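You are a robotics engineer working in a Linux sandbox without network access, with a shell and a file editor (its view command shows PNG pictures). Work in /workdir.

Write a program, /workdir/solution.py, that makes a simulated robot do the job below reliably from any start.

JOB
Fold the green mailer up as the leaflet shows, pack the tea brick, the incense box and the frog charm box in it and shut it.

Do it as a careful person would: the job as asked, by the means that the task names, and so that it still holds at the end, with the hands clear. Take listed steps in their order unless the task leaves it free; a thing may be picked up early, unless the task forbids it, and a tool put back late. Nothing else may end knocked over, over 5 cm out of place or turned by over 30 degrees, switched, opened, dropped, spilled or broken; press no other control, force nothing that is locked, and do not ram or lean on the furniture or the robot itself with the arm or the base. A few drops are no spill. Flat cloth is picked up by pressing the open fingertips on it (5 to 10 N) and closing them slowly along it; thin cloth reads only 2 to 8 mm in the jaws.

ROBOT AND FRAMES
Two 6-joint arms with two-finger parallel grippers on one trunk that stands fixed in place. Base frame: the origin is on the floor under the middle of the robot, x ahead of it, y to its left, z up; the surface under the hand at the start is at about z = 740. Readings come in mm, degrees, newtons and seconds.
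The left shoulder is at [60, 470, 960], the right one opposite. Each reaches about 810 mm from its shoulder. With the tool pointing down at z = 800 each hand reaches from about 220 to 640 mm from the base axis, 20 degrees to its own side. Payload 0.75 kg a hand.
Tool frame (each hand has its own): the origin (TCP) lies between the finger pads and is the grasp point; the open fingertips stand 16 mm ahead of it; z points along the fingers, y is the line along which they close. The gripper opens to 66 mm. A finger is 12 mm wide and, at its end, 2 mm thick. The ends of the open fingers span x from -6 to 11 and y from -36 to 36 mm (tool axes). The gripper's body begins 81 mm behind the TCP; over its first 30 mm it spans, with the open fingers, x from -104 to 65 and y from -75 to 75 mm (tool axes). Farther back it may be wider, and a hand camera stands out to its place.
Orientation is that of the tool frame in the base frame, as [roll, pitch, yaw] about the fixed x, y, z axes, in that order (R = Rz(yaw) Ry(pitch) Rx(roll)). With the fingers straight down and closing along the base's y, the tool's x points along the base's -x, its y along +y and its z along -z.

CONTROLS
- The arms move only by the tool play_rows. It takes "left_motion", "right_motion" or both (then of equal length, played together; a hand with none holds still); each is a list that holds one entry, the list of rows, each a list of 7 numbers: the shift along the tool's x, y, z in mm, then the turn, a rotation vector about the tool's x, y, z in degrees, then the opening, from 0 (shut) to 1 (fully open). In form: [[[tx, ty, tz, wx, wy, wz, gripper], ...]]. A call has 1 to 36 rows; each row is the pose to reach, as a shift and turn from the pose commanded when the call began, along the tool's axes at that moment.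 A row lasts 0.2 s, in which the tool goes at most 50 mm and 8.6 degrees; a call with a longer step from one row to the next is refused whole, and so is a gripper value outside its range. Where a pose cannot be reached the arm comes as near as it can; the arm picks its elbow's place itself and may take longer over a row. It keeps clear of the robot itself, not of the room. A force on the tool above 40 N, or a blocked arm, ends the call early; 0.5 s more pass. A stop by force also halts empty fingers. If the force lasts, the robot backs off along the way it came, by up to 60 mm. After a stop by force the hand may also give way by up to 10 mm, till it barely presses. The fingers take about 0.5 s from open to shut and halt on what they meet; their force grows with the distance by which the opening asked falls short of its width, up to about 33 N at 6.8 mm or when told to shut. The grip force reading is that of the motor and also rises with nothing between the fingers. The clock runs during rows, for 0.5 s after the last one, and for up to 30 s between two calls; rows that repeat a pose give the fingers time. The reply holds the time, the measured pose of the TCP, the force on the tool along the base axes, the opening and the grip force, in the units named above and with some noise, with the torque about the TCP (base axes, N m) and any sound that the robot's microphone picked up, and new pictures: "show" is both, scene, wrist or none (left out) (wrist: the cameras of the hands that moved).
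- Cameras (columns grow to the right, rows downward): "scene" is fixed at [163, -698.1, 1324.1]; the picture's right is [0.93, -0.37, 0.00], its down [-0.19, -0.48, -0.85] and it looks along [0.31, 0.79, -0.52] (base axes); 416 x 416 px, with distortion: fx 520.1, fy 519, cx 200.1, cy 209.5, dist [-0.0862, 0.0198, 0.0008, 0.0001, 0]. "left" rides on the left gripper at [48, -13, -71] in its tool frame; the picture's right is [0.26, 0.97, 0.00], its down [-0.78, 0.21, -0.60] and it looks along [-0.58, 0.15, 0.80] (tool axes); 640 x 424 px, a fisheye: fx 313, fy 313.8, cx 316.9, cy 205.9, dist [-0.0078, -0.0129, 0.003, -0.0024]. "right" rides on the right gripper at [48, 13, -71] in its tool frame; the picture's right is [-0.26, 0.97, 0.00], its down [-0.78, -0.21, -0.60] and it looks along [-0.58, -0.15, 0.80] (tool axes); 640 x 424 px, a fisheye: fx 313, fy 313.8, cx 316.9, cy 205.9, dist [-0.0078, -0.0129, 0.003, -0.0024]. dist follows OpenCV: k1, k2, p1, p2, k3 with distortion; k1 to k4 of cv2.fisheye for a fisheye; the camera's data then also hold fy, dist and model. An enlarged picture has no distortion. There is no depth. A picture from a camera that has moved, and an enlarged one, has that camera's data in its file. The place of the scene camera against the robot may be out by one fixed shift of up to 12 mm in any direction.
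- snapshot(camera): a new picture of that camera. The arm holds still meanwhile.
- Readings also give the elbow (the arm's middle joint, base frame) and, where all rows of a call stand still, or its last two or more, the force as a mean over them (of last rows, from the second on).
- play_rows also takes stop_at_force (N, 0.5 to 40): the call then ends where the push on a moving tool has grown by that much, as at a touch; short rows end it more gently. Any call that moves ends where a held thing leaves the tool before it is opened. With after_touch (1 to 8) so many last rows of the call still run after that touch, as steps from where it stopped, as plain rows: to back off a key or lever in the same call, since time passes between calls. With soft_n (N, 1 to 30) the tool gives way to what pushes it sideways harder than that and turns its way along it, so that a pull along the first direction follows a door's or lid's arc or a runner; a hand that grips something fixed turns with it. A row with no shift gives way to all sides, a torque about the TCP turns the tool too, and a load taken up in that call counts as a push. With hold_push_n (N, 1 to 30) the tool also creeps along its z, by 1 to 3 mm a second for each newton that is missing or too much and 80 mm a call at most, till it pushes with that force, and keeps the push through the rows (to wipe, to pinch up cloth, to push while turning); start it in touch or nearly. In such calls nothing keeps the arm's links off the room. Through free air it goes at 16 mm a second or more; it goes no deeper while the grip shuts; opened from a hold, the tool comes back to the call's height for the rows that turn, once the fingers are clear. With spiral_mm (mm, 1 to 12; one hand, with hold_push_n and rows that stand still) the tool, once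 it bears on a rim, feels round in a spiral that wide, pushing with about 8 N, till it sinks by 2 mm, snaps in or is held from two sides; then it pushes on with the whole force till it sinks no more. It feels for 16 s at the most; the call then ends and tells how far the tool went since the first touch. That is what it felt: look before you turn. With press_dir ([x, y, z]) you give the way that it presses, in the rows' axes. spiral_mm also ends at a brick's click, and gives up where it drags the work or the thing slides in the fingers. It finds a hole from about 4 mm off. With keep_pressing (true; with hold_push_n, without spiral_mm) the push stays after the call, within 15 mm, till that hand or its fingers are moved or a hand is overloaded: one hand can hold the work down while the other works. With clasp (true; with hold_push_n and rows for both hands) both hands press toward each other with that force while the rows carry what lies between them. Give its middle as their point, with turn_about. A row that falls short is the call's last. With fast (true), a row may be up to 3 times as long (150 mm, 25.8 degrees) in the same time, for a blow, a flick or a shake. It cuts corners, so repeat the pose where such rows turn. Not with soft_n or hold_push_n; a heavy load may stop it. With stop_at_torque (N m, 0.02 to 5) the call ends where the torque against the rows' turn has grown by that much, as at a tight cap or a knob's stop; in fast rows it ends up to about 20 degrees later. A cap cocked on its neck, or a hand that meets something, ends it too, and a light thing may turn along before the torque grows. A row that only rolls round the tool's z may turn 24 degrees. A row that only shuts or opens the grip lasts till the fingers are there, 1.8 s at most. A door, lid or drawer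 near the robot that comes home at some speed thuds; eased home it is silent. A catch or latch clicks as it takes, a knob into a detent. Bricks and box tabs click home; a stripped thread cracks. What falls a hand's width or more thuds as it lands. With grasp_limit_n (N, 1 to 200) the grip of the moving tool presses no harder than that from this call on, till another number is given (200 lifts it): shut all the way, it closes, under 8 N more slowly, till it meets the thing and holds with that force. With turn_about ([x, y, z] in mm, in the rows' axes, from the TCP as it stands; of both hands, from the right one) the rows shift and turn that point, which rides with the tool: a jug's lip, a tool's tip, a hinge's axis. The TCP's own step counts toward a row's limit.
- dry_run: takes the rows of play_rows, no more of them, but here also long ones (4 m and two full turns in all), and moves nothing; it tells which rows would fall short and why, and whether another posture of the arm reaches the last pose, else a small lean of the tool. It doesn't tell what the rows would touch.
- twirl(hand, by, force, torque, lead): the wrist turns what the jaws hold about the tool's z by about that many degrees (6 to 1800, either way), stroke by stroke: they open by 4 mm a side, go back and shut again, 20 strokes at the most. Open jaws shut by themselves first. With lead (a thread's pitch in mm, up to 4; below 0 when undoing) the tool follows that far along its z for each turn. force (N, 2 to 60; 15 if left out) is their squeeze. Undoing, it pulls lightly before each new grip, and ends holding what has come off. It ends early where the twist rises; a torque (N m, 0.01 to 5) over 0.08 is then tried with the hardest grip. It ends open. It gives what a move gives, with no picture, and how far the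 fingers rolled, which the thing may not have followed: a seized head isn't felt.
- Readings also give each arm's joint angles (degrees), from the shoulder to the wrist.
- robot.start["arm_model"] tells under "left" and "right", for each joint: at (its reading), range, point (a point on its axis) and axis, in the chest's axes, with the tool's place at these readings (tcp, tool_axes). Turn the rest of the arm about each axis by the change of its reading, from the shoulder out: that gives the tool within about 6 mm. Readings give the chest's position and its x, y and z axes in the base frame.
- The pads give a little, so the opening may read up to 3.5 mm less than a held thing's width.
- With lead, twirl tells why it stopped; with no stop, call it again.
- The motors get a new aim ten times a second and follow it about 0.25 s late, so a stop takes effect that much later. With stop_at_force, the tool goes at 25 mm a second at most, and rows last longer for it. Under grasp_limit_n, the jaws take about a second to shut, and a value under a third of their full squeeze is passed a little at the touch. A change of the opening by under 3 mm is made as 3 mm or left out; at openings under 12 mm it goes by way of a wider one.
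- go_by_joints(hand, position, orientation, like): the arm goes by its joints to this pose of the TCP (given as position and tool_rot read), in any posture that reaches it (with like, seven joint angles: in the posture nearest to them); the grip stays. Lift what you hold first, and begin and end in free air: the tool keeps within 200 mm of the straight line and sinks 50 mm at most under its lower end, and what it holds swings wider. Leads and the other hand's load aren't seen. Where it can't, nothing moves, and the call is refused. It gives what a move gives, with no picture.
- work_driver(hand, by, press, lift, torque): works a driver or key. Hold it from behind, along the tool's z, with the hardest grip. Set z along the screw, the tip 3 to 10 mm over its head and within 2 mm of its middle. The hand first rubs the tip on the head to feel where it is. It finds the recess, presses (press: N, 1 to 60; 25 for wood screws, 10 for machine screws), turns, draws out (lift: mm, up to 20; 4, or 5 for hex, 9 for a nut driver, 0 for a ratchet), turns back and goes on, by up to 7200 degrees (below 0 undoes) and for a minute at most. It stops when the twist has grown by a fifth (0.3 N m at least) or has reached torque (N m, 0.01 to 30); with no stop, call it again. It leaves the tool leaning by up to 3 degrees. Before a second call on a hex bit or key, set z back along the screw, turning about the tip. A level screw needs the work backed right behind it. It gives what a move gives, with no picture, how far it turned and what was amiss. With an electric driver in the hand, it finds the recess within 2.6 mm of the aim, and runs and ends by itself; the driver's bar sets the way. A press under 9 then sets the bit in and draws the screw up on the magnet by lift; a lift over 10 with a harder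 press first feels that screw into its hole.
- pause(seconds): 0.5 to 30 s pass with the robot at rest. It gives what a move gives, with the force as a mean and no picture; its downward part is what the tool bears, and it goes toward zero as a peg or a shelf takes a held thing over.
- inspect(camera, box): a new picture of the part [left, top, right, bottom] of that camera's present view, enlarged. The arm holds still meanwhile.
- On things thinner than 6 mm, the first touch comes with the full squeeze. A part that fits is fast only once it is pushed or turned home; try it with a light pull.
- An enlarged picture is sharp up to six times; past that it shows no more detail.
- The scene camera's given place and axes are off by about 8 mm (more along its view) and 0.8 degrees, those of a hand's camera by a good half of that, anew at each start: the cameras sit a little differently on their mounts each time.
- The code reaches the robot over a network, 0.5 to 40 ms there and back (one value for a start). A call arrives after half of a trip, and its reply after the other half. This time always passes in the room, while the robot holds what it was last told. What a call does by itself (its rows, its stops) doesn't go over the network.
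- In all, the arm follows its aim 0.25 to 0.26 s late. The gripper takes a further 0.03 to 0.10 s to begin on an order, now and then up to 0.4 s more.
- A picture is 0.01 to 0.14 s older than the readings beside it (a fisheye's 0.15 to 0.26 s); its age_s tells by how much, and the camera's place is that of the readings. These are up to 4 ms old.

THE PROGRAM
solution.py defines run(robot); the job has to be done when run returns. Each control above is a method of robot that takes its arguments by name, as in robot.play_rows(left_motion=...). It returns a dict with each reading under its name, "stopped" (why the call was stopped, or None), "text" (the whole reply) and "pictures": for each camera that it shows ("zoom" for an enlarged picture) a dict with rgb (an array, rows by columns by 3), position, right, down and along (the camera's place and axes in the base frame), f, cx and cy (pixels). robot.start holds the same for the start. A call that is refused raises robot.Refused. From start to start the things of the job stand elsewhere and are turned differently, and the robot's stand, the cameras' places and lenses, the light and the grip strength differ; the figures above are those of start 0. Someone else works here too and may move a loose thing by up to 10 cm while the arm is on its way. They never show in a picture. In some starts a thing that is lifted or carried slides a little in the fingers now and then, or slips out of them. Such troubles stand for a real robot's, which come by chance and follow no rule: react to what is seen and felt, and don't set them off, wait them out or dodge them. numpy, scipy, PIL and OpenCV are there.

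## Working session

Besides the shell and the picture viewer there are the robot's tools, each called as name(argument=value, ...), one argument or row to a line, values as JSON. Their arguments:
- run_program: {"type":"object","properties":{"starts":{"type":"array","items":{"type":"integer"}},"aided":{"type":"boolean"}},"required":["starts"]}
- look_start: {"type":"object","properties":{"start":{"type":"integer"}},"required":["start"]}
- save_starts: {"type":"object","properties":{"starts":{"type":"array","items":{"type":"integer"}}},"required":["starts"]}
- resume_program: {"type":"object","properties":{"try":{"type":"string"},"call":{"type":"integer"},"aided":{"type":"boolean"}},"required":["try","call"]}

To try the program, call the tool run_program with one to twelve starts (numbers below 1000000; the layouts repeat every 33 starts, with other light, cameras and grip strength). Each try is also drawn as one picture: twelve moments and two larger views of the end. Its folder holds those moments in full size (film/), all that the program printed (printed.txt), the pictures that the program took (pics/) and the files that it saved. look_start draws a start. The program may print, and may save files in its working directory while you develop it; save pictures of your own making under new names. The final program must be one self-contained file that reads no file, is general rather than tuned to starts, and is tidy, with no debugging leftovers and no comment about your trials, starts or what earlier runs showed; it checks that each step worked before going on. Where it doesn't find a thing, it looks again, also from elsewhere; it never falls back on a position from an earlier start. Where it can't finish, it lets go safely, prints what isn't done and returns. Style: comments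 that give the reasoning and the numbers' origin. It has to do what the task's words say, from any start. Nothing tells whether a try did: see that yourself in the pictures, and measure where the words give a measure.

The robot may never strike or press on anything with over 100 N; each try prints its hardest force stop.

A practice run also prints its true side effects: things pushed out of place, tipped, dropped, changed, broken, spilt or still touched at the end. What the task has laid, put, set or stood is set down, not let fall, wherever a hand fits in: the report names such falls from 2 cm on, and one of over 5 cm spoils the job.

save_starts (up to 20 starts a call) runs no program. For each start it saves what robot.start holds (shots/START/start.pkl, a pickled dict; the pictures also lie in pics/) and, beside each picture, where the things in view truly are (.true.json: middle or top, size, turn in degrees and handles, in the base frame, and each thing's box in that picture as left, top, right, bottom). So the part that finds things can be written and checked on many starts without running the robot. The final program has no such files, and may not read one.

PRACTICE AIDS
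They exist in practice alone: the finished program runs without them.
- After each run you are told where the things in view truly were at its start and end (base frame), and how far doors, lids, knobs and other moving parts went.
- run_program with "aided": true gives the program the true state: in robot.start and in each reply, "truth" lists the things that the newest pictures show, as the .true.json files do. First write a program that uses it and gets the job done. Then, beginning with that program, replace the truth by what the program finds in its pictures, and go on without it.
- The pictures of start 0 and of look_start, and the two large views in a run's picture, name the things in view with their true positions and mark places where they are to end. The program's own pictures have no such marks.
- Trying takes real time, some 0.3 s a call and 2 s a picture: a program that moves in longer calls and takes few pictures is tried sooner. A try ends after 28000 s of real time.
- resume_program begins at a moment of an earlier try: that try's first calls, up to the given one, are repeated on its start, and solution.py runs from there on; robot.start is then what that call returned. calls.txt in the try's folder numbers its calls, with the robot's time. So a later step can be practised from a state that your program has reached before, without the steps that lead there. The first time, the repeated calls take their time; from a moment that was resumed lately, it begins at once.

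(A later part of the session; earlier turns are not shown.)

```bash
cd /workdir/src; cp -r . ../dev/src_123; ./mk.sh; cp ../solution.py ../tmp/pre_tidy.py; awk 'length>120' ../solution.py | wc -l; grep -nE '^.{121,}$' [a-s]_*.py | grep -v "self.report"; python3 -m pyflakes ../solution.py 2>&1 | head; python3 -m black --version; python3 -m autopep8 --version
```

```text
64
c_card.py:66:    ranges = {'front': (-1, 93), 'back': (-1, 93), 'side': (-1, 92), 'top': (-6, 115), 'inner': (-6, 125), 'lid': (-30, 100),
c_card.py:161:ITEMS = [('tea brick', (75, 46, 17), (61, 6.4), (None, 'red')), ('incense box', (70, 36, 16), (48, 8), ('purple', None)),
d_see.py:29:    green, bright, brown = 2 * rgb[..., 1] / (rgb[..., 0] + rgb[..., 2]) - 1, rgb.mean(2), rgb @ np.float32((.55, .45, -1))
d_see.py:31:    line[cv2.dilate(cv2.morphologyEx(np.uint8(np.abs(brown) > .15), cv2.MORPH_OPEN, np.ones((6, 6))), np.ones((9, 9))) > 0] = 0
d_see.py:177:                found.append((EDGE_PANELS[chosen], flat[chosen], pixels[chosen] + normals[chosen] * nearest[:, None], normals[chosen]))
d_see.py:188:        add(self.cut_edges(), EDGE_POINTS, at, across, lambda line: sample(self.picture['line'], line, 0)[:, 6:-6] / .015)
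d_see.py:189:        return [np.concatenate(parts) for parts in zip(*found)] or [np.zeros(0, int), np.zeros((0, 3)), *np.zeros((2, 0, 2))]
d_see.py:278:        return [Sight(shifted(picture, change), moved) for picture, change in zip(pictures, values[len(spreads):].reshape(-1, 6))]
d_see.py:291:    return mailer.changed({key: np.clip(value, *fold_range(key)) if key in CREASES else value for key, value in zip(spreads, values)})
d_see.py:306:        return sum(Sight(picture, mailer).agreement() for picture in pictures) - min(surprise(mailer, guess) for guess in guesses)
d_see.py:310:        return max((Mailer(mailer.x + x, mailer.y + y, mailer.yaw + yaw, mailer.folds) for x, y, yaw in shifts), key=merit)
d_see.py:315:        mailer = fit_mailer(pictures, mailer, {name: 12 if name in worked or mailer.folds[name] != guesses[0].folds[name] else 3
d_see.py:327:    from two sides, it falls on the same spots only at the right angle. Gives how alike they are there, and the angle."""
d_see.py:345:                          'yellow': (np.minimum(red - blue, green - blue) - 2 * np.maximum(green - red - .15, 0), .3, .85)}[hue]
d_see.py:354:    for cell, reach, turns in ((3, reach, range(0, 360, 12)), (1, 6, range(-8, 9, 2)), (.5, 1.5, np.arange(-1.5, 2, .5))):
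d_see.py:364:            for hue, (look, counts) in item.looks(x * cos(angle) + y * sin(angle), y * cos(angle) - x * sin(angle)).items():
e_move.py:156:                    motion.append(np.r_[axes.T @ (tcp - start), turn_of(axes.T @ tool), np.clip(arm.grip, 0, 1)].tolist())
e_move.py:211:                need = min(25, *(room - .3 * min(abs(room), 25) + 2.5 * max(span - 1, 0) for room, span in zip(rooms, spans)))
e_move.py:242:        grips = np.interp(range(len(way)), (min(2, len(way) / 2 - 2), max(len(way) - 4, len(way) / 2 - 1)), (arm.grip, grip))
e_move.py:244:        for stretched, part in itertools.groupby(zip(way, grips, [NONE] * len(way)), key=lambda row: abs(row[0][4]) < 15):
f_job.py:7:    SURVEY = [(45, 5, 100, 0, 65, -20), (69, 39, 59, -36, 85, -112), (39, 54, 42, 9, 90, -144), (26, 30, 98, 51, 77, -43),
f_job.py:12:    SEARCH = [(42, -26, 120, -4, 51, 129), (39, 2, 114, 20, 34, 130), (27, 19, 92, 31, 56, 73), (30, 17, 74, 6, 101, 11),
g_fold.py:111:        if not self.other.push.any() or norm(self.mailer.origin - was.origin) > 15 or abs(wrap(self.mailer.yaw - was.yaw)) > 8:
g_fold.py:154:            places = [(0, out) for out, creases in ((175, 3), (148, 1), (125, 1), (50, 0), (10, 0)) if rise[creases] < 5]
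g_fold.py:156:        return [((out - along) / 100 + per_lean * lean, Pose((along, out * side, CARD + 1), rz(heading) @ upright(look, ahead, lean * side)))
g_fold.py:157:                for (along, out), look, lean, ahead in itertools.product(places, range(0, 360, 30), (0, 12, 24), (0, -12))]
g_fold.py:169:                stroke = [pose.moved(at=rz(spin * k) @ pose.at + step * k, axes=rz(twist * k) @ pose.axes) for k in shares]
g_fold.py:190:        self.go_both(*([b.moved(push=arm.push + 5 * (b.at - a.at) / max(norm(b.at - a.at), 1)) for a, b in zip(s, s[1:])]
g_fold.py:193:        self.go_both(*([s[-1].moved(push=-6 * UP), s[-1], s[-1], s[-1].moved(-60 * s[-1].axes[:, 2])] for s in strokes), speed=8)
g_fold.py:231:        self.go(arm, *[start.moved(push=-10 * UP - touch * way * k) for k in (0, 0, 0, .5, 1, 1, 1)], grasp_limit_n=touch)
g_fold.py:237:        self.go(arm, *[start.moved(push=-10 * UP - preload * way * k) for k in (.5, .75, 1, 1)], grasp_limit_n=.5 * preload)
g_fold.py:241:        self.go(arm, *(start.moved(rise(a), push=min((a - first) / 4, preload / 5) * flap.along(a + 90) - preload * flap.along(.6 * a))
g_fold.py:267:        keys = [keys[0]] + [a + k * (b - a) for a, b in zip(keys, keys[1:]) for k in steps(0, 1, 5 / max(abs(b - a)[1], 5))]
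g_fold.py:290:        shapes = [{crease: a, **dict(zip(flap.creases, (90 - lean - a) * shares / shares.sum()))} for a, lean in zip(angles, leans)]
g_fold.py:295:            return grab, [Pose(self.spot(flap.panel, grasp, shape), flap.tool(stance, lean)) for shape, lean in zip(shapes, leans)]
g_fold.py:299:        self.go(arm, *[finger_at(pull[0].at + 1.5 * flap.way, pull[0].axes, -flap.way, g) for g in (.6, .5, .4, .3, .2, .1, 0, 0)])
g_fold.py:323:        self.push_over(flap, [(0, -145), (0, -152)], itertools.product((0, 45, -45, 90, -90, 112, -112), (0, 12, 24, 34)), stroke, (16, 23, 29))
g_fold.py:331:            lift = self.cam(flap, stance, [first, *steps(first, first + 12, 2), *steps(first + 12, 100, 4)], leans, 14, 1)
g_fold.py:350:                poses.append(Pose(self.spot(ear, point, shape), rz(way * np.interp(angle, (0, 70, top), headings)) @ axes))
g_fold.py:370:            poses = [Pose(self.spot(('wing', 1), vec(WALL + 112, 116, -2), {'back': a}), axes) for a in [first, *steps(first, 96, 4)]]
g_fold.py:372:        self.push_over(Flap(['back'], 'back', (LID, 0)), BASE_POINTS + [(0, -125)], itertools.product(range(0, 360, 30), ASIDE), stroke)
g_fold.py:389:            return [enter.moved(-45 * enter.axes[:, 2]), enter, at(first), at(first)], [at(a) for a in [first, *steps(first, 88, 3)]]
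g_fold.py:420:        iron = [(55, 80, 16, -28, 20, -4), (42, 100, 16, -31, 22, -8), (42, 100, 16, -31, 22, -8), (46, 60, 16, -25, 0, 0)]
g_fold.py:422:            rise, iron = [self.on_top_fold(side - 5, top, 16, -25, 0, 0)], [(side, top, 16, -25, 0, 0), (side, 85, 16, -25, 22, 0), *iron[1:]]
g_fold.py:424:            rise = through(self.on_top_fold, (side - 5, top, 14, 26, 0, 0), (65, 3, 16, 26, 0, 0), (90, 3, 18, 0, 2, 70))
g_fold.py:425:            iron = [(90, 3, 18, 0, 2, 70), (90, 22, 17, -10, 19, 70), (90, 45, 16, -22, 20, 62), (90, 40, 16, -22, 1, 62),
g_fold.py:428:        return [rise[0].moved(vec(0, 42, 75)), rise[0].moved(42 * Y), *rise], iron + [iron[-1].moved(vec(0, 25, 15)), iron[-1].moved(vec(0, 25, 60))]
g_fold.py:431:        """The open hand sweeps in above the ears till its outer finger has the side wall upright; only then can the inner
g_fold.py:435:        keys = [(-6, 39, 31, -26, 5), (10, 41, 14, -26, 5), (26, 44, -3, -24, 3), (45, 50, -5, -15, 1), (75, 59, -5, -6, 0),
g_fold.py:457:        arm, (rise, iron), (sweep, arc), holder = self.own, self.crease_stroke(), self.roll_stroke(), self.aim(self.other)
h_shut.py:12:            return ([enter.moved(-55 * enter.axes[:, 2]), enter, at(first), at(first)], [at(a) for a in steps(first, top, 5)],
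h_shut.py:82:            press = [finger_at(self.spot('lid', point, {'lid': angle}), ry(np.interp(angle, (72, 78), (-25, 3))) @ upright(look, 0, aside),
h_shut.py:83:                               -X, np.interp(angle, (72, 75, 80), (last.grip, last.grip + .05, 1)), -5 * UP) for angle in steps(72, 90, 1.5)]
h_shut.py:85:        strokes = {(look, 0, aside, y): stroke(look, aside, y) for look in (90, -90) for aside in (15, 20, 25, 30) for y in (-25, -10)}
h_shut.py:91:            if norm(self.where(arm).at - self.aim(arm).at) > 13:  # a lid that moves freely holds the hand back by 7 at most
i_pack.py:49:            stroke = [pose.moved(60 * UP, grip=1), *(pose.moved(way) for way in (50 * UP, 10 * UP, NONE, step, step + 50 * UP))]
i_pack.py:198:        self.go(arm, *(self.holding(vec(*at), 0) for at in ((-15, 170 * side, 40), (-15, 150 * side, 84), (-6, y, 84))), slips=False)
j_plan.py:56:            self.achieve('sliding the mailer into place', (lambda _: move(x, y, yaw), lambda: self.astray(x, y, yaw) < 1), tries=5)
j_plan.py:102:                     (lambda _: self.lift_by(TUCK_FLAP, 'back', 0, 120, [on_lid, on_side], -12), self.bent_by(40, 'back')),
j_plan.py:112:            self.achieve('folding the ears in', (lambda _: self.fold_ear(wall, 170), self.bent_by(78, (wall + ' ear', 1))))
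j_plan.py:122:                         (lambda _: self.lift_by(Flap(SIDE_CREASES[1:], ('inner', 1), (-10, INNER_END)), ('side', 1), 7, 70,
j_plan.py:139:            self.achieve(f'packing the {item.name}', (lambda _: self.put_in(item, y * side, height), lambda: self.is_inside(item)),
s_run.py:3:    to_do = [('finding the mailer', job.survey), ('finding the three boxes', job.find_items), ('making room', job.make_room),
s_run.py:5:             ('making the side walls', job.make_sides), ('packing the three boxes', job.pack), ('shutting the mailer', job.close_lid)]
python3.13: No module named pyflakes
python3.13: No module named black
python3.13: No module named autopep8
```

```bash
cd /workdir; python3 - <<'E'
import ast,re
s=open('solution.py').read(); t=ast.parse(s)
names=[]
for n in ast.walk(t):
    if isinstance(n,(ast.FunctionDef,ast.ClassDef)): names.append(n.name)
    if isinstance(n,ast.Name) and isinstance(n.ctx,ast.Store): names.append(n.id)
    if isinstance(n,ast.Attribute) and isinstance(n.ctx,ast.Store): names.append(n.attr)
print('once:',[n for n in set(names) if len(re.findall(r'\b'+n+r'\b',s))<2])
for f in ast.walk(t):
    if isinstance(f,ast.FunctionDef):
        st={n.id for n in ast.walk(f) if isinstance(n,ast.Name) and isinstance(n.ctx,ast.Store)}|{a.arg for a in f.args.args}
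        ld={n.id for n in ast.walk(f) if isinstance(n,ast.Name) and isinstance(n.ctx,ast.Load)}
        u=st-ld-{'_','self'}
        if u: print(f.name,u)
print([f.name for c in [t,*[c for c in t.body if isinstance(c,ast.ClassDef)]] for f in c.body if isinstance(f,(ast.FunctionDef,ast.ClassDef)) and not ast.get_docstring(f) and f.end_lineno-f.lineno>5])
E
```

```text
once: ['run']
crease_stroke {'inner'}
['Job', 'run', '__init__', '__init__', 'call', 'by_joints', 'raise_back', 'raise_front', 'roll_side', 'place_blank', 'make_sides']
```

```bash
cd /workdir/src; python3 - <<'E'
s=open('dry.py').read()
if 'hashlib' not in s:
    s=s.replace("import pickle,glob,sys,time,os","import pickle,glob,sys,time,os,hashlib\nH=hashlib.md5()")
    s=s.replace("    def call(s,c,**k):\n","    def call(s,c,**k):\n        H.update(repr((c,{n:(np.round(v,2)+0).tolist() if n.endswith('motion') else v for n,v in sorted(k.items())})).encode())\n")
    s=s.replace("'calls',b.n,","'calls',b.n,H.hexdigest()[:8],")
    open('dry.py','w').write(s)
E
export OMP_NUM_THREADS=1; (V=0 L=4,9 python3 dry.py t1.py > ../tmp/h_before.txt 2>&1 &) ; cd ..; python3 dev/relook.py 122_start100 336 342 > tmp/v_before.txt;  python3 dev/relook.py 122_start99 222 232 237 246 >> tmp/v_before.txt; sleep 100; cat tmp/h_before.txt; cut -c1-100 tmp/v_before.txt
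```

```text
drag tea brick -65 0
drag incense box -46 46
layout 4  ok cpu 58 sim 1611 calls 479 c47e001e
336 est 409 2 4 was 409 2 4 true 409 3 4 mis 0 cpu 0.4 front=69 back=71 lid=1 tuck=6 FE+=92 BE+=92 W
342 est 408 2 4 was 408 2 4 true 409 4 4 mis 0 cpu 0.7 front=69 back=71 lid=1 tuck=6 FE+=92 BE+=91 W
222 est 390 1 29 was 390 1 29 true 390 1 29 mis 0 cpu 1.0 front=25 back=81 lid=-0 tuck=7 FE+=-1 BE+=
232 est 397 -2 2 was 397 -2 2 true 397 -2 1 mis 36 cpu 0.8 front=24 back=77 lid=3 tuck=6 FE+=-0 BE+=
237 est 398 -0 2 was 398 -0 2 true 397 -1 1 mis 48 cpu 0.3 front=24 back=76 lid=3 tuck=6 FE+=0 BE+=-
246 est 414 -1 -2 was 412 -1 -3 true 411 -1 -3 mis 0 cpu 0.6 front=86 back=77 lid=3 tuck=5 FE+=-3 BE
```

```bash
cd /workdir; sleep 20; cat tmp/h_before.txt; python3 - <<'E'
exec(open('dev/ed.py').read())
def lines(f,edits):
    p='/workdir/src/'+f; L=open(p).read().split('\n')
    for k in sorted(edits,key=lambda k:k if isinstance(k,int) else k[0],reverse=True):
        a,b=(k,k) if isinstance(k,int) else k
        L[a-1:b]=edits[k].strip('\n').split('\n')
    open(p,'w').write('\n'.join(L))
lines('c_card.py',{
(66,67):'''
    ranges = {'front': (-1, 93), 'back': (-1, 93), 'side': (-1, 92), 'top': (-6, 115), 'inner': (-6, 125),
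              'front ear': (-25, 100), 'back ear': (-25, 100),
              'lid': (-30, 100), 'wing': (-35, 105), 'tuck': (-35, 105)}''',
161:'''
ITEMS = [('tea brick', (75, 46, 17), (61, 6.4), (None, 'red')),
         ('incense box', (70, 36, 16), (48, 8), ('purple', None)),'''})
lines('d_see.py',{
29:'''
    green, bright = 2 * rgb[..., 1] / (rgb[..., 0] + rgb[..., 2]) - 1, rgb.mean(2)
    brown = rgb @ np.float32((.55, .45, -1))''',
31:'''
    coloured = cv2.morphologyEx(np.uint8(np.abs(brown) > .15), cv2.MORPH_OPEN, np.ones((6, 6)))
    line[cv2.dilate(coloured, np.ones((9, 9))) > 0] = 0  # the rim of a coloured thing is no cut edge''',
177:'''
                on_edge = pixels[chosen] + normals[chosen] * nearest[:, None]
                found.append((EDGE_PANELS[chosen], flat[chosen], on_edge, normals[chosen]))''',
(188,189):'''
        add(self.cut_edges(), EDGE_POINTS, at, across,
            lambda line: sample(self.picture['line'], line, 0)[:, 6:-6] / .015)
        if not found:
            return np.zeros(0, int), np.zeros((0, 3)), np.zeros((0, 2)), np.zeros((0, 2))
        return [np.concatenate(parts) for parts in zip(*found)]''',
278:'''
        changes = values[len(spreads):].reshape(-1, 6)
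        return [Sight(shifted(picture, change), moved) for picture, change in zip(pictures, changes)]''',
291:'''
    return mailer.changed({key: np.clip(value, *fold_range(key)) if key in CREASES else value
                           for key, value in zip(spreads, values)})''',
306:'''
        agreement = sum(Sight(picture, mailer).agreement() for picture in pictures)
        return agreement - min(surprise(mailer, guess) for guess in guesses)''',
310:'''
        moved = (Mailer(mailer.x + x, mailer.y + y, mailer.yaw + yaw, mailer.folds) for x, y, yaw in shifts)
        return max(moved, key=merit)''',
(315,316):'''
        spreads = {name: 12 if name in worked or mailer.folds[name] != guesses[0].folds[name] else 3
                   for name in creases}
        mailer = fit_mailer(pictures, mailer, spreads)''',
327:'''
    from two sides, it falls on the same spots only at the right angle. Gives their likeness there, and the angle."""''',
(342,345):'''
    amount, none, full = {  # the hue's measure, and its values on bare table and on the boxes' colours
        'red': (np.minimum(red - green, red - blue) - np.maximum(green - blue - .3, 0), .12, .65),
        'green': (np.minimum(green - red, green - blue), 0, .3),
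        'purple': (np.minimum(blue - green, 3 * (red - green)), .08, .28),
        'yellow': (np.minimum(red - blue, green - blue) - 2 * np.maximum(green - red - .15, 0), .3, .85)}[hue]''',
354:'''
    passes = (3, reach, range(0, 360, 12)), (1, 6, range(-8, 9, 2)), (.5, 1.5, np.arange(-1.5, 2, .5))
    for cell, reach, turns in passes:''',
364:'''
            looks = item.looks(x * cos(angle) + y * sin(angle), y * cos(angle) - x * sin(angle))
            for hue, (look, counts) in looks.items():'''})
lines('e_move.py',{
156:'''
                    row = np.r_[axes.T @ (tcp - start), turn_of(axes.T @ tool), np.clip(arm.grip, 0, 1)]
                    motion.append(row.tolist())''',
211:'''
                need = min(25, *(room - .3 * min(abs(room), 25) + 2.5 * max(span - 1, 0)
                                 for room, span in zip(rooms, spans)))''',
242:'''
        changing = min(2, len(way) / 2 - 2), max(len(way) - 4, len(way) / 2 - 1)  # the jaws keep still near the ends
        rows = zip(way, np.interp(range(len(way)), changing, (arm.grip, grip)), [NONE] * len(way))''',
244:'''
        for stretched, part in itertools.groupby(rows, key=lambda row: abs(row[0][4]) < 15):'''})
lines('f_job.py',{
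(7,8):'''
    SURVEY = [(45, 5, 100, 0, 65, -20), (69, 39, 59, -36, 85, -112), (39, 54, 42, 9, 90, -144),
              (26, 30, 98, 51, 77, -43), (28, 1, 142, 70, 54, -42), (38, 21, 128, 149, 30, 75),
              (74, 45, 58, -13, 85, 76), (60, 5, 95, 0, 75, 40)]''',
(12,13):'''
    SEARCH = [(42, -26, 120, -4, 51, 129), (39, 2, 114, 20, 34, 130), (27, 19, 92, 31, 56, 73),
              (30, 17, 74, 6, 101, 11), (42, 25, 75, -23, 78, -130), (36, 18, 104, -45, 59, -124),
              (21, 2, 122, -43, 37, -113)]'''})
lines('g_fold.py',{
111:'''
        shift, spin = norm(self.mailer.origin - was.origin), abs(wrap(self.mailer.yaw - was.yaw))
        if not self.other.push.any() or shift > 15 or spin > 8:''',
154:'''
            spots = (175, 3), (148, 1), (125, 1), (50, 0), (10, 0)  # y, and how many creases have to be flat for it
            places = [(0, out) for out, creases in spots if rise[creases] < 5]''',
(156,157):'''
        options = itertools.product(places, range(0, 360, 30), (0, 12, 24), (0, -12))
        return [((out - along) / 100 + per_lean * lean,
                 Pose((along, out * side, CARD + 1), rz(heading) @ upright(look, ahead, lean * side)))
                for (along, out), look, lean, ahead in options]''',
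169:'''
                stroke = [Pose(rz(spin * k) @ pose.at + step * k, rz(twist * k) @ pose.axes) for k in shares]''',
(190,191):'''
        self.go_both(*([b.moved(push=arm.push + 5 * (b.at - a.at) / max(norm(b.at - a.at), 1))
                        for a, b in zip(s, s[1:])] for s, arm in zip(strokes, self.arms.values())))''',
193:'''
        self.go_both(*([end.moved(push=-6 * UP), end, end, end.moved(-60 * end.axes[:, 2])] for *_, end in strokes),
                     speed=8)''',
231:'''
        self.go(arm, *[start.moved(push=-10 * UP - touch * way * k) for k in (0, 0, 0, .5, 1, 1, 1)],
                grasp_limit_n=touch)''',
237:'''
        self.go(arm, *[start.moved(push=-10 * UP - preload * way * k) for k in (.5, .75, 1, 1)],
                grasp_limit_n=.5 * preload)''',
(241,242):'''
        self.go(arm, *(start.moved(rise(a), push=push(a)) for a in [*angles[angles < top], top]))''',
267:'''
        keys = [keys[0]] + [a + k * (b - a) for a, b in zip(keys, keys[1:])
                            for k in steps(0, 1, 5 / max(abs(b - a)[1], 5))]''',
290:'''
        shapes = [{crease: a, **dict(zip(flap.creases, (90 - lean - a) * shares / shares.sum()))}
                  for a, lean in zip(angles, leans)]''',
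295:'''
            return grab, [Pose(self.spot(flap.panel, grasp, shape), flap.tool(stance, lean))
                          for shape, lean in zip(shapes, leans)]''',
299:'''
        self.go(arm, *[finger_at(pull[0].at + 1.5 * flap.way, pull[0].axes, -flap.way, grip)
                       for grip in (.6, .5, .4, .3, .2, .1, 0, 0)])''',
323:'''
        stances = itertools.product((0, 45, -45, 90, -90, 112, -112), (0, 12, 24, 34))
        self.push_over(flap, [(0, -145), (0, -152)], stances, stroke, CREASING_FORCES)''',
331:'''
            angles = [first, *steps(first, first + 12, 2), *steps(first + 12, 100, 4)]
            lift = self.cam(flap, stance, angles, leans, 14, 1)''',
350:'''
                heading = way * np.interp(angle, (0, 70, top), headings)
                poses.append(Pose(self.spot(ear, point, shape), rz(heading) @ axes))''',
370:'''
            poses = [Pose(self.spot(('wing', 1), vec(WALL + 112, 116, -2), {'back': a}), axes)
                     for a in [first, *steps(first, 96, 4)]]''',
372:'''
        stances = itertools.product(range(0, 360, 30), ASIDE)
        self.push_over(Flap(['back'], 'back', (LID, 0)), BASE_POINTS + [(0, -125)], stances, stroke)''',
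389:'''
            return ([enter.moved(-45 * enter.axes[:, 2]), enter, at(first), at(first)],
                    [at(a) for a in [first, *steps(first, 88, 3)]])''',
(419,428):'''
        side, top = self.fold(('side', 1)), self.fold(('top', 1))
        # The keys are the arguments of on_top_fold.
        iron = [(55, 80, 16, -28, 20, -4), (42, 100, 16, -31, 22, -8), (42, 100, 16, -31, 22, -8),
                (46, 60, 16, -25, 0, 0)]
        if top > 42:  # it has been ironed before
            rise = [self.on_top_fold(side - 5, top, 16, -25, 0, 0)]
            iron = [(side, top, 16, -25, 0, 0), (side, 85, 16, -25, 22, 0), *iron[1:]]
        else:
            rise = through(self.on_top_fold, (side - 5, top, 14, 26, 0, 0), (65, 3, 16, 26, 0, 0),
                           (90, 3, 18, 0, 2, 70))
            iron = [(90, 3, 18, 0, 2, 70), (90, 22, 17, -10, 19, 70), (90, 45, 16, -22, 20, 62),
                    (90, 40, 16, -22, 1, 62), (62, 36, 16, -25, 0, 5), (61, 50, 16, -25, 14, 5), *iron]
        iron = through(self.on_top_fold, *iron)
        return ([rise[0].moved(vec(0, 42, 75)), rise[0].moved(42 * Y), *rise],
                [*iron, iron[-1].moved(vec(0, 25, 15)), iron[-1].moved(vec(0, 25, 60))])''',
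(431,432):'''
        """The open hand sweeps in above the ears till its outer finger has the side wall upright; only then can the
        inner wall pass the ears. The inner finger takes it round, low down, or the tab would jam on the floor."""''',
(435,436):'''
        # About the inner wall's crease, at y = 81.5 and z = 69: its angle, the tip's reach, lean, x and force.
        keys = [(-6, 39, 31, -26, 5), (10, 41, 14, -26, 5), (26, 44, -3, -24, 3), (45, 50, -5, -15, 1),
                (75, 59, -5, -6, 0), (88, 59, -5, -4, 0)]''',
457:'''
        arm, holder = self.own, self.aim(self.other)
        (rise, iron), (sweep, arc) = self.crease_stroke(), self.roll_stroke()'''})
lines('h_shut.py',{
12:'''
            return ([enter.moved(-55 * enter.axes[:, 2]), enter, at(first), at(first)],
                    [at(a) for a in steps(first, top, 5)],''',
(82,83):'''
            # From 72 degrees on, the front wall keeps the tuck flap in: the jaws open and one finger presses on.
            press = [finger_at(self.spot('lid', point, {'lid': angle}),
                               ry(np.interp(angle, (72, 78), (-25, 3))) @ upright(look, 0, aside), -X,
                               np.interp(angle, (72, 75, 80), (last.grip, last.grip + .05, 1)), -5 * UP)
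                     for angle in steps(72, 90, 1.5)]''',
85:'''
        strokes = {(look, 0, aside, y): stroke(look, aside, y)
                   for look, aside, y in itertools.product((90, -90), (15, 20, 25, 30), (-25, -10))}''',
91:'''
            # A lid that moves freely holds the hand back by 7 mm at most.
            if norm(self.where(arm).at - self.aim(arm).at) > 13:'''})
lines('i_pack.py',{
49:'''
            stroke = [pose.moved(60 * UP, grip=1), *map(pose.moved, (50 * UP, 10 * UP, NONE, step, step + 50 * UP))]''',
198:'''
        way = (-15, 170 * side, 40), (-15, 150 * side, 84), (-6, y, 84)  # the side wall is 70 mm high
        self.go(arm, *(self.holding(vec(*at), 0) for at in way), slips=False)'''})
lines('j_plan.py',{
56:'''
            self.achieve('sliding the mailer into place',
                         (lambda _: move(x, y, yaw), lambda: self.astray(x, y, yaw) < 1), tries=5)''',
102:'''
                     (lambda _: self.lift_by(TUCK_FLAP, 'back', 0, 120, [on_lid, on_side], -12),
                      self.bent_by(40, 'back')),''',
112:'''
            self.achieve('folding the ears in',
                         (lambda _: self.fold_ear(wall, 170), self.bent_by(78, (wall + ' ear', 1))))''',
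(122,123):'''
                         (lambda _: self.lift_by(middle, ('side', 1), 7, 70, [BASE_POINTS] * 2, 0),
                          self.bent_by(18, ('side', 1))),''',
(139,140):'''
            self.achieve(f'packing the {item.name}',
                         (lambda _: self.put_in(item, y * side, height), lambda: self.is_inside(item)),
                         tries=7, look=lambda: None)'''})
lines('s_run.py',{(3,5):'''
    to_do = [('finding the mailer', job.survey),
             ('finding the three boxes', job.find_items),
             ('making room', job.make_room),
             ('raising the front and back walls', job.raise_walls),
             ('folding the ears in', job.fold_ears),
             ('making the side walls', job.make_sides),
             ('packing the three boxes', job.pack),
             ('shutting the mailer', job.close_lid)]'''})
rep('g_fold.py','''        beside = self.rim(flap, first)''','''        def push(angle):
            return min((angle - first) / 4, preload / 5) * flap.along(angle + 90) - preload * flap.along(.6 * angle)

        beside = self.rim(flap, first)''')
rep('g_fold.py',"STANCES, stroke, (16, 23, 29))","STANCES, stroke, CREASING_FORCES)")
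rep('c_card.py',"ASIDE = (0, 12","CREASING_FORCES = (16, 23, 29)  # in steps: the readings are a quarter too high, and the robot stops at 40 N\nASIDE = (0, 12")
rep('c_card.py',"(0, -20), (0, -55)]","(0, -20), (0, -55)]  # where a fingertip can pin its floor")
rep('j_plan.py','''    def make_sides(self):
        self.achieve('standing the back wall up', (lambda _: self.stand_back_wall(), self.bent_by(81, 'back')))
''','''    def make_sides(self):
        """Each side is lifted by its far edge, pulled up, and rolled in over the ears till its tab is home."""
        self.achieve('standing the back wall up', (lambda _: self.stand_back_wall(), self.bent_by(81, 'back')))
        middle = Flap(SIDE_CREASES[1:], ('inner', 1), (-10, INNER_END))
''')
rep('j_plan.py','''    def fold_ears(self):
''','''    def fold_ears(self):
        """An ear has to be bent by 170 degrees to stay square."""
''')
rep('j_plan.py','''    def place_blank(self, x, y, yaw):
''','''    def place_blank(self, x, y, yaw):
        """Brings the mailer to a place and makes that its station. A near miss is put up with in the end."""
''')
rep('j_plan.py','''    def astray(self, x, y, yaw):
''','''    def astray(self, x, y, yaw):
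        """How far the mailer is from a place, in units of what one slide may miss by: 8 mm or 3 degrees."""
''')
rep('g_fold.py','''    def raise_back(self):
''','''    def raise_back(self):
        """A fingertip pushes the back wall over, near its top, till it nearly lies on the base."""
''')
rep('g_fold.py','''    def raise_front(self):
''','''    def raise_front(self):
        """A finger takes the lifted front wall up by its edge, and on till it nearly lies on the base."""
''')
rep('g_fold.py','''    def roll_side(self, last_try):
''','''    def roll_side(self, last_try):
        """Rolls a side in while the other hand holds the front wall. Once it is home, its creases are fixed."""
''')
rep('f_job.py','''class Job(Hands):
''','''class Job(Hands):
    """The leaflet's steps. Strokes are laid out on the die-cut, and their leans are those that keep the hand's body
    off the standing card. Their forces are what the creases and the tabs take, and stay under the 40 N stop."""

''')
rep('s_run.py','''def run(robot):
''','''def run(robot):
    """Takes the steps in the leaflet's order; each raises Trouble if it cannot be seen to have worked."""
''')
# achieve: a flag says more than a callable that does nothing
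cut('j_plan.py','    def achieve(','            stage = max','''    def achieve(self, what, *stages, tries=4, on_items=False):
        """Works through the stages (action, test), looking after each action which is the last whose test holds.
        An action is told how often it has been tried. Actions on the items look at their results themselves."""
        tried = [0] * len(stages)
        while True:
            if not on_items:
                self.locate()
''')
rep('j_plan.py',"                if not look:","                if not on_items:")
rep('j_plan.py',"                if look:","                if on_items:")
p='src/j_plan.py'; s=open(p).read().replace("look=lambda: None","on_items=True"); open(p,'w').write(s)
E
cd src; ./mk.sh; awk 'length>120' ../solution.py; export OMP_NUM_THREADS=1; (V=0 L=4,9 python3 dry.py t1.py > ../tmp/h_after.txt 2>&1 &) ; cd ..; python3 dev/relook.py 122_start100 336 342 > tmp/v_after.txt;  python3 dev/relook.py 122_start99 222 232 237 246 >> tmp/v_after.txt; sleep 130; cat tmp/h_after.txt; diff <(sed 's/cpu [0-9.]*//' tmp/v_before.txt) <(sed 's/cpu [0-9.]*//' tmp/v_after.txt) && echo same looks
```

```text
drag tea brick -65 0
drag incense box -46 46
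layout 4  ok cpu 58 sim 1611 calls 479 c47e001e
drag incense box -56 -32
layout 9  ok cpu 65 sim 1627 calls 486 d038aaa6
drag tea brick -65 0
drag incense box -46 46
layout 4  ok cpu 76 sim 1611 calls 479 c47e001e
same looks
```

```bash
cd /workdir; cat tmp/h_after.txt; python3 - <<'E'
import pickle,glob
for f in sorted(glob.glob('runs/1[12]*_start*/log.pkl')):
    L=pickle.load(open(f,'rb')); k=[e['look'] for e in L if 'look' in e]
    if k and k[-1]['est'][3]['lid']>60:
        F=k[-1]['est'][3]; print(f[5:-8],[round(F[a]) for a in ('lid','tuck',('wing',1),('wing',-1))],round(k[-1]['misfit']),end=' | ')
E
```

```text
drag tea brick -65 0
drag incense box -46 46
layout 4  ok cpu 76 sim 1611 calls 479 c47e001e
drag incense box -56 -32
layout 9  ok cpu 81 sim 1627 calls 486 d038aaa6
112_start64 [91, 89, 91, 94] 0 | 114_start64 [91, 92, 98, 96] 0 | 115_start67 [92, 92, 92, 97] 0 | 115_start69 [90, 87, 92, 96] 0 | 115_start72 [91, 93, 94, 92] 0 | 115_start73 [91, 89, 98, 91] 0 | 115_start75 [92, 92, 95, 114] 0 | 115_start77 [91, 91, 92, 97] 0 | 115_start79 [91, 89, 94, 92] 0 | 115_start84 [91, 91, 94, 92] 0 | 115_start86 [91, 91, 94, 91] 0 | 119_start115 [91, 91, 94, 94] 0 | 119_start88 [91, 91, 91, 109] 0 | 119_start89 [92, 88, 92, 94] 0 | 119_start90 [91, 92, 91, 94] 0 | 119_start92 [91, 88, 96, 94] 0 | 119_start94 [91, 88, 91, 95] 0 | 119_start96 [92, 87, 93, 105] 0 | 119_start97 [91, 92, 90, 96] 0 | 122_start100 [91, 90, 93, 93] 0 | 122_start101 [91, 91, 93, 94] 0 | 122_start102 [90, 89, 93, 94] 0 | 122_start103 [92, 91, 95, 92] 0 | 122_start104 [91, 91, 94, 101] 0 | 122_start105 [91, 91, 94, 111] 0 | 122_start106 [91, 89, 90, 96] 0 | 122_start107 [91, 91, 93, 94] 0 | 122_start108 [92, 91, 95, 106] 0 | 122_start109 [91, 89, 91, 94] 0 | 122_start98 [92, 91, 95, 99] 0 |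 
```

```bash
cd /workdir; python3 - <<'E'
exec(open('dev/ed.py').read())
rep('j_plan.py',"""self.press_lid(), self.bent_by(88, 'lid')))
""","""self.press_lid(), self.bent_by(88, 'lid')))
        if min(map(self.fold, ('tuck', ('wing', 1), ('wing', -1)))) < 60:
            raise Trouble('a flap of the lid has stayed outside')
""")
E
cd src; ./mk.sh; cp -r . ../dev/src_124; cp ../solution.py ../dev/solution_124.py; wc -l ../solution.py; grep -nE "report|peek|mark\(|truth|open\(|pickle|STATE" ../solution.py; tail -32 ../solution.py
```

```text
2242 ../solution.py
        """A hand looks down into the mailer. Glare may hide part of an item, but nothing else there is like it."""
        arm = self.arms[1]
        self.hands_off()
        self.face(1)
        self.approach(arm, [Pose((-20, 0, 125), upright(180, -self.LEAN), 1)])
        found = self.sees(item, self.picture(arm), self.mailer.origin + height * UP, 80, .45)
        self.stand_back(arm)
        return found


def run(robot):
    """Takes the steps in the leaflet's order; each raises Trouble if it cannot be seen to have worked."""
    job = Job(robot)
    to_do = [('finding the mailer', job.survey),
             ('finding the three boxes', job.find_items),
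             ('making room', job.make_room),
             ('raising the front and back walls', job.raise_walls),
             ('folding the ears in', job.fold_ears),
             ('making the side walls', job.make_sides),
             ('packing the three boxes', job.pack),
             ('shutting the mailer', job.close_lid)]
    try:
        while to_do:
            to_do[0][1]()
            del to_do[0]
        print('The mailer is folded, packed and shut.')
    except Exception as error:  # whatever it was, the hands have to let go
        print(f'Gave up: {error}. Not done: {", ".join(what for what, _ in to_do)}.')
        try:
            job.recover()
        except Exception as error:
            print(f'The hands are not clear: {error}.')
```

run_program(
  starts=[116,117,118,119,120,121,122,123,124,125,126,127],
)

```text
start 116: the program ran to its end; ended at 2125 s after 729 calls; force stops 0; side effects: none; picture: runs/124_start116/film.png
truly, at the start (base frame, mm): green mailer middle [382.0, -42.0, 741.0], turned -116.0 degrees; tea brick middle [390.0, 269.0, 748.0], turned 23.0 degrees; green mailer inside top [385.0, -43.0, 743.0], turned -116.0 degrees; incense box middle [407.0, -293.0, 748.0], turned 151.0 degrees; frog charm box middle [547.0, -289.0, 748.0], turned -166.0 degrees; green mailer left front ear middle [355.0, 91.0, 741.0], turned to -0.0 degrees (shut 90.0, open 0.0); green mailer front wall middle [307.0, -5.0, 741.0], turned to 0.0 degrees (shut 90.0, open 0.0); green mailer left outer wall middle [435.0, 68.0, 741.0], turned to -0.0 degrees (shut 90.0, open 0.0); green mailer left wall top middle [452.0, 101.0, 741.0], turned to -0.0 degrees (shut 90.0, open 0.0); green mailer left inner wall middle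 [467.0, 133.0, 741.0], turned to -0.0 degrees (shut 90.0, open 0.0); green mailer left back ear middle [503.0, 19.0, 741.0], turned to 0.0 degrees (shut 90.0, open 0.0); green mailer back wall middle [457.0, -78.0, 741.0], turned to -0.0 degrees (shut 90.0, open 0.0); green mailer right front ear middle [261.0, -102.0, 741.0], turned to -0.0 degrees (shut 90.0, open 0.0); green mailer right outer wall middle [328.0, -151.0, 741.0], turned to -0.0 degrees (shut 90.0, open 0.0); green mailer right inner wall middle [296.0, -217.0, 741.0], turned to -0.0 degrees (shut 90.0, open 0.0); green mailer right wall top middle [312.0, -184.0, 741.0], turned to -0.0 degrees (shut 90.0, open 0.0)
truly, at the end (base frame, mm): green mailer right wall top middle [402.0, -95.0, 808.0], turned to 94.2 degrees (shut 90.0, open 0.0); green mailer left wall top middle [391.0, 75.0, 809.0], turned to 87.2 degrees (shut 90.0, open 0.0); green mailer right outer wall middle [402.0, -98.0, 775.0], turned to 89.6 degrees (shut 90.0, open 0.0); green mailer right lid wing middle [403.0, -85.0, 782.0], turned to 93.9 degrees (shut 90.0, open 0.0); green mailer right inner wall middle [401.0, -91.0, 775.0], turned to 85.2 degrees (shut 90.0, open 0.0); green mailer left outer wall middle [391.0, 78.0, 775.0], turned to 89.6 degrees (shut 90.0, open 0.0); green mailer left lid wing middle [394.0, 67.0, 782.0], turned to 89.1 degrees (shut 90.0, open 0.0); green mailer left inner wall middle [391.0, 71.0, 776.0], turned to 92.2 degrees (shut 90.0, open 0.0); green mailer lid middle [397.0, -10.0, 806.0], turned to 91.5 degrees (shut 90.0, open 0.0); green mailer front wall middle [346.0, -13.0, 775.0], turned to 89.2 degrees (shut 90.0, open 0.0); green mailer back wall middle [446.0, -7.0, 775.0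], turned to 91.1 degrees (shut 90.0, open 0.0); white mug lid middle [395.0, 440.0, 755.0], turned -90.0 degrees; steel infuser middle [395.0, 530.0, 760.0], turned -90.0 degrees; clear cover middle [540.0, 515.0, 796.0], turned -90.0 degrees; small yellow cup middle [410.0, -550.0, 759.0], turned -90.0 degrees; small teal cup middle [500.0, -550.0, 759.0], turned -90.0 degrees
truly, parts that move: green mailer left front ear turns from 90 (shut) to 0 (open) degrees: -0 at the start, -27.6 to 170.8 on the way, 89.4 at the end; green mailer front wall turns from 90 (shut) to 0 (open) degrees: 0 at the start, 0 to 148.6 on the way, 89.2 at the end; green mailer left outer wall turns from 90 (shut) to 0 (open) degrees: -0 at the start, -0.2 to 90.4 on the way, 89.6 at the end; green mailer left wall top turns from 90 (shut) to 0 (open) degrees: -0 at the start, -0.4 to 95.5 on the way, 87.2 at the end; green mailer left inner wall turns from 90 (shut) to 0 (open) degrees: -0 at the start, -0 to 112.4 on the way, 92.2 at the end; green mailer left back ear turns from 90 (shut) to 0 (open) degrees: 0 at the start, -29.4 to 167.7 on the way, 89.4 at the end; green mailer back wall turns from 90 (shut) to 0 (open) degrees: -0 at the start, -0 to 149.3 on the way, 91.1 at the end; green mailer right front ear turns from 90 (shut) to 0 (open) degrees: -0 at the start, -27.6 to 172 on the way, 89.4 at the end
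The mailer is folded, packed and shut.

start 117: the program ran to its end; ended at 1942 s after 652 calls; force stops 0; side effects: none; picture: runs/124_start117/film.png
truly, at the start (base frame, mm): green mailer middle [311.0, -37.0, 741.0], turned -87.0 degrees; tea brick middle [470.0, 244.0, 748.0], turned 100.0 degrees; green mailer inside top [315.0, -37.0, 743.0], turned -87.0 degrees; incense box middle [585.0, -205.0, 748.0], turned -34.0 degrees; frog charm box middle [539.0, -322.0, 748.0], turned -45.0 degrees; green mailer left outer wall middle [305.0, 85.0, 741.0], turned to -0.0 degrees (shut 90.0, open 0.0); green mailer left wall top middle [303.0, 122.0, 741.0], turned to -0.0 degrees (shut 90.0, open 0.0); green mailer left back ear middle [388.0, 74.0, 741.0], turned to 0.0 degrees (shut 90.0, open 0.0); green mailer left inner wall middle [301.0, 158.0, 741.0], turned to -0.0 degrees (shut 90.0, open 0.0); green mailer left front ear middle [223.0, 66.0, 741.0], turned to -0.0 degrees (shut 90.0, open 0.0); green mailer left lid wing middle [471.0, 73.0, 741.0], turned to 0.0 degrees (shut 90.0, open 0.0); green mailer back wall middle [395.0, -33.0, 741.0], turned to -0.0 degrees (shut 90.0, open 0.0); green mailer right inner wall middle [321.0, -232.0, 741.0], turned to -0.0 degrees (shut 90.0, open 0.0); green mailer right wall top middle [319.0, -196.0, 741.0], turned to -0.0 degrees (shut 90.0, open 0.0); green mailer front wall middle [227.0, -41.0, 741.0], turned to 0.0 degrees (shut 90.0, open 0.0); green mailer right outer wall middle [317.0, -159.0, 741.0], turned to -0.0 degrees (shut 90.0, open 0.0)
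truly, at the end (base frame, mm): green mailer right wall top middle [397.0, -89.0, 808.0], turned to 94.8 degrees (shut 90.0, open 0.0); green mailer left wall top middle [397.0, 82.0, 808.0], turned to 94.8 degrees (shut 90.0, open 0.0); green mailer right outer wall middle [397.0, -92.0, 775.0], turned to 89.6 degrees (shut 90.0, open 0.0); green mailer right lid wing middle [398.0, -80.0, 782.0], turned to 91.7 degrees (shut 90.0, open 0.0); green mailer right inner wall middle [397.0, -85.0, 775.0], turned to 84.6 degrees (shut 90.0, open 0.0); green mailer left outer wall middle [397.0, 85.0, 775.0], turned to 89.6 degrees (shut 90.0, open 0.0); green mailer left lid wing middle [399.0, 73.0, 782.0], turned to 91.4 degrees (shut 90.0, open 0.0); green mailer left inner wall middle [397.0, 78.0, 775.0], turned to 84.6 degrees (shut 90.0, open 0.0); green mailer lid middle [397.0, -4.0, 806.0], turned to 91.4 degrees (shut 90.0, open 0.0); green mailer front wall middle [346.0, -4.0, 775.0], turned to 89.2 degrees (shut 90.0, open 0.0); green mailer tuck flap middle [349.0, -4.0, 774.0], turned to 88.2 degrees (shut 90.0, open 0.0); green mailer back wall middle [446.0, -4.0, 775.0], turned to 91.1 degrees (shut 90.0, open 0.0); white mug lid middle [345.0, 490.0, 755.0], turned -90.0 degrees; small yellow cup middle [360.0, -500.0, 759.0], turned -90.0 degrees; small teal cup middle [450.0, -500.0, 759.0], turned -90.0 degrees; small white cup middle [540.0, -500.0, 759.0], turned -90.0 degrees
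truly, parts that move: green mailer left outer wall turns from 90 (shut) to 0 (open) degrees: -0 at the start, -0 to 90.5 on the way, 89.6 at the end; green mailer left wall top turns from 90 (shut) to 0 (open) degrees: -0 at the start, -0.6 to 101 on the way, 94.8 at the end; green mailer left back ear turns from 90 (shut) to 0 (open) degrees: 0 at the start, -28.6 to 171.9 on the way, 89.5 at the end; green mailer left inner wall turns from 90 (shut) to 0 (open) degrees: -0 at the start, -0 to 112.9 on the way, 84.6 at the end; green mailer left front ear turns from 90 (shut) to 0 (open) degrees: -0 at the start, -29.7 to 172 on the way, 89.4 at the end; green mailer left lid wing turns from 90 (shut) to 0 (open) degrees: 0 at the start, 0 to 170.1 on the way, 91.4 at the end; green mailer back wall turns from 90 (shut) to 0 (open) degrees: -0 at the start, -0 to 149.1 on the way, 91.1 at the end; green mailer right inner wall turns from 90 (shut) to 0 (open) degrees: -0 at the start, -0 to 113.3 on the way, 84.6 at the end
The mailer is folded, packed and shut.

start 118: the program ran to its end; ended at 2022 s after 670 calls; force stops 0; side effects: none; picture: runs/124_start118/film.png
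truly, at the start (base frame, mm): green mailer middle [334.0, 112.0, 741.0], turned -82.0 degrees; tea brick middle [537.0, 318.0, 748.0], turned 61.0 degrees; green mailer inside top [338.0, 112.0, 743.0], turned -82.0 degrees; incense box middle [431.0, -199.0, 748.0], turned 112.0 degrees; frog charm box middle [615.0, -218.0, 748.0], turned 35.0 degrees; green mailer right inner wall middle [362.0, -81.0, 741.0], turned to -0.0 degrees (shut 90.0, open 0.0); green mailer right wall top middle [357.0, -46.0, 741.0], turned to -0.0 degrees (shut 90.0, open 0.0); green mailer right outer wall middle [351.0, -9.0, 741.0], turned to -0.0 degrees (shut 90.0, open 0.0); green mailer left outer wall middle [316.0, 232.0, 741.0], turned to -0.0 degrees (shut 90.0, open 0.0); green mailer left front ear middle [237.0, 206.0, 741.0], turned to -0.0 degrees (shut 90.0, open 0.0); green mailer right front ear middle [268.0, -6.0, 741.0], turned to -0.0 degrees (shut 90.0, open 0.0); green mailer front wall middle [251.0, 100.0, 741.0], turned to 0.0 degrees (shut 90.0, open 0.0); green mailer left wall top middle [311.0, 269.0, 741.0], turned to -0.0 degrees (shut 90.0, open 0.0); green mailer left back ear middle [400.0, 230.0, 741.0], turned to 0.0 degrees (shut 90.0, open 0.0); green mailer back wall middle [417.0, 124.0, 741.0], turned to -0.0 degrees (shut 90.0, open 0.0); green mailer left inner wall middle [306.0, 304.0, 741.0], turned to -0.0 degrees (shut 90.0, open 0.0)
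truly, at the end (base frame, mm): green mailer right wall top middle [403.0, -79.0, 809.0], turned to 88.9 degrees (shut 90.0, open 0.0); green mailer left wall top middle [415.0, 91.0, 808.0], turned to 94.9 degrees (shut 90.0, open 0.0); green mailer right outer wall middle [403.0, -83.0, 775.0], turned to 89.6 degrees (shut 90.0, open 0.0); green mailer right lid wing middle [406.0, -71.0, 782.0], turned to 91.5 degrees (shut 90.0, open 0.0); green mailer right inner wall middle [403.0, -76.0, 776.0], turned to 90.5 degrees (shut 90.0, open 0.0); green mailer left outer wall middle [415.0, 94.0, 775.0], turned to 89.6 degrees (shut 90.0, open 0.0); green mailer left lid wing middle [416.0, 82.0, 782.0], turned to 91.1 degrees (shut 90.0, open 0.0); green mailer left inner wall middle [414.0, 87.0, 775.0], turned to 84.5 degrees (shut 90.0, open 0.0); small yellow cup middle [360.0, -400.0, 759.0], turned -90.0 degrees; green mailer lid middle [409.0, 6.0, 806.0], turned to 91.5 degrees (shut 90.0, open 0.0); small teal cup middle [450.0, -400.0, 759.0], turned -90.0 degrees; green mailer front wall middle [358.0, 9.0, 775.0], turned to 89.2 degrees (shut 90.0, open 0.0); green mailer tuck flap middle [361.0, 9.0, 774.0], turned to 88.1 degrees (shut 90.0, open 0.0); green mailer back wall middle [458.0, 2.0, 775.0], turned to 91.1 degrees (shut 90.0, open 0.0); small white cup middle [540.0, -400.0, 759.0], turned -90.0 degrees; stepped side middle [475.0, -490.0, 811.0], turned -90.0 degrees
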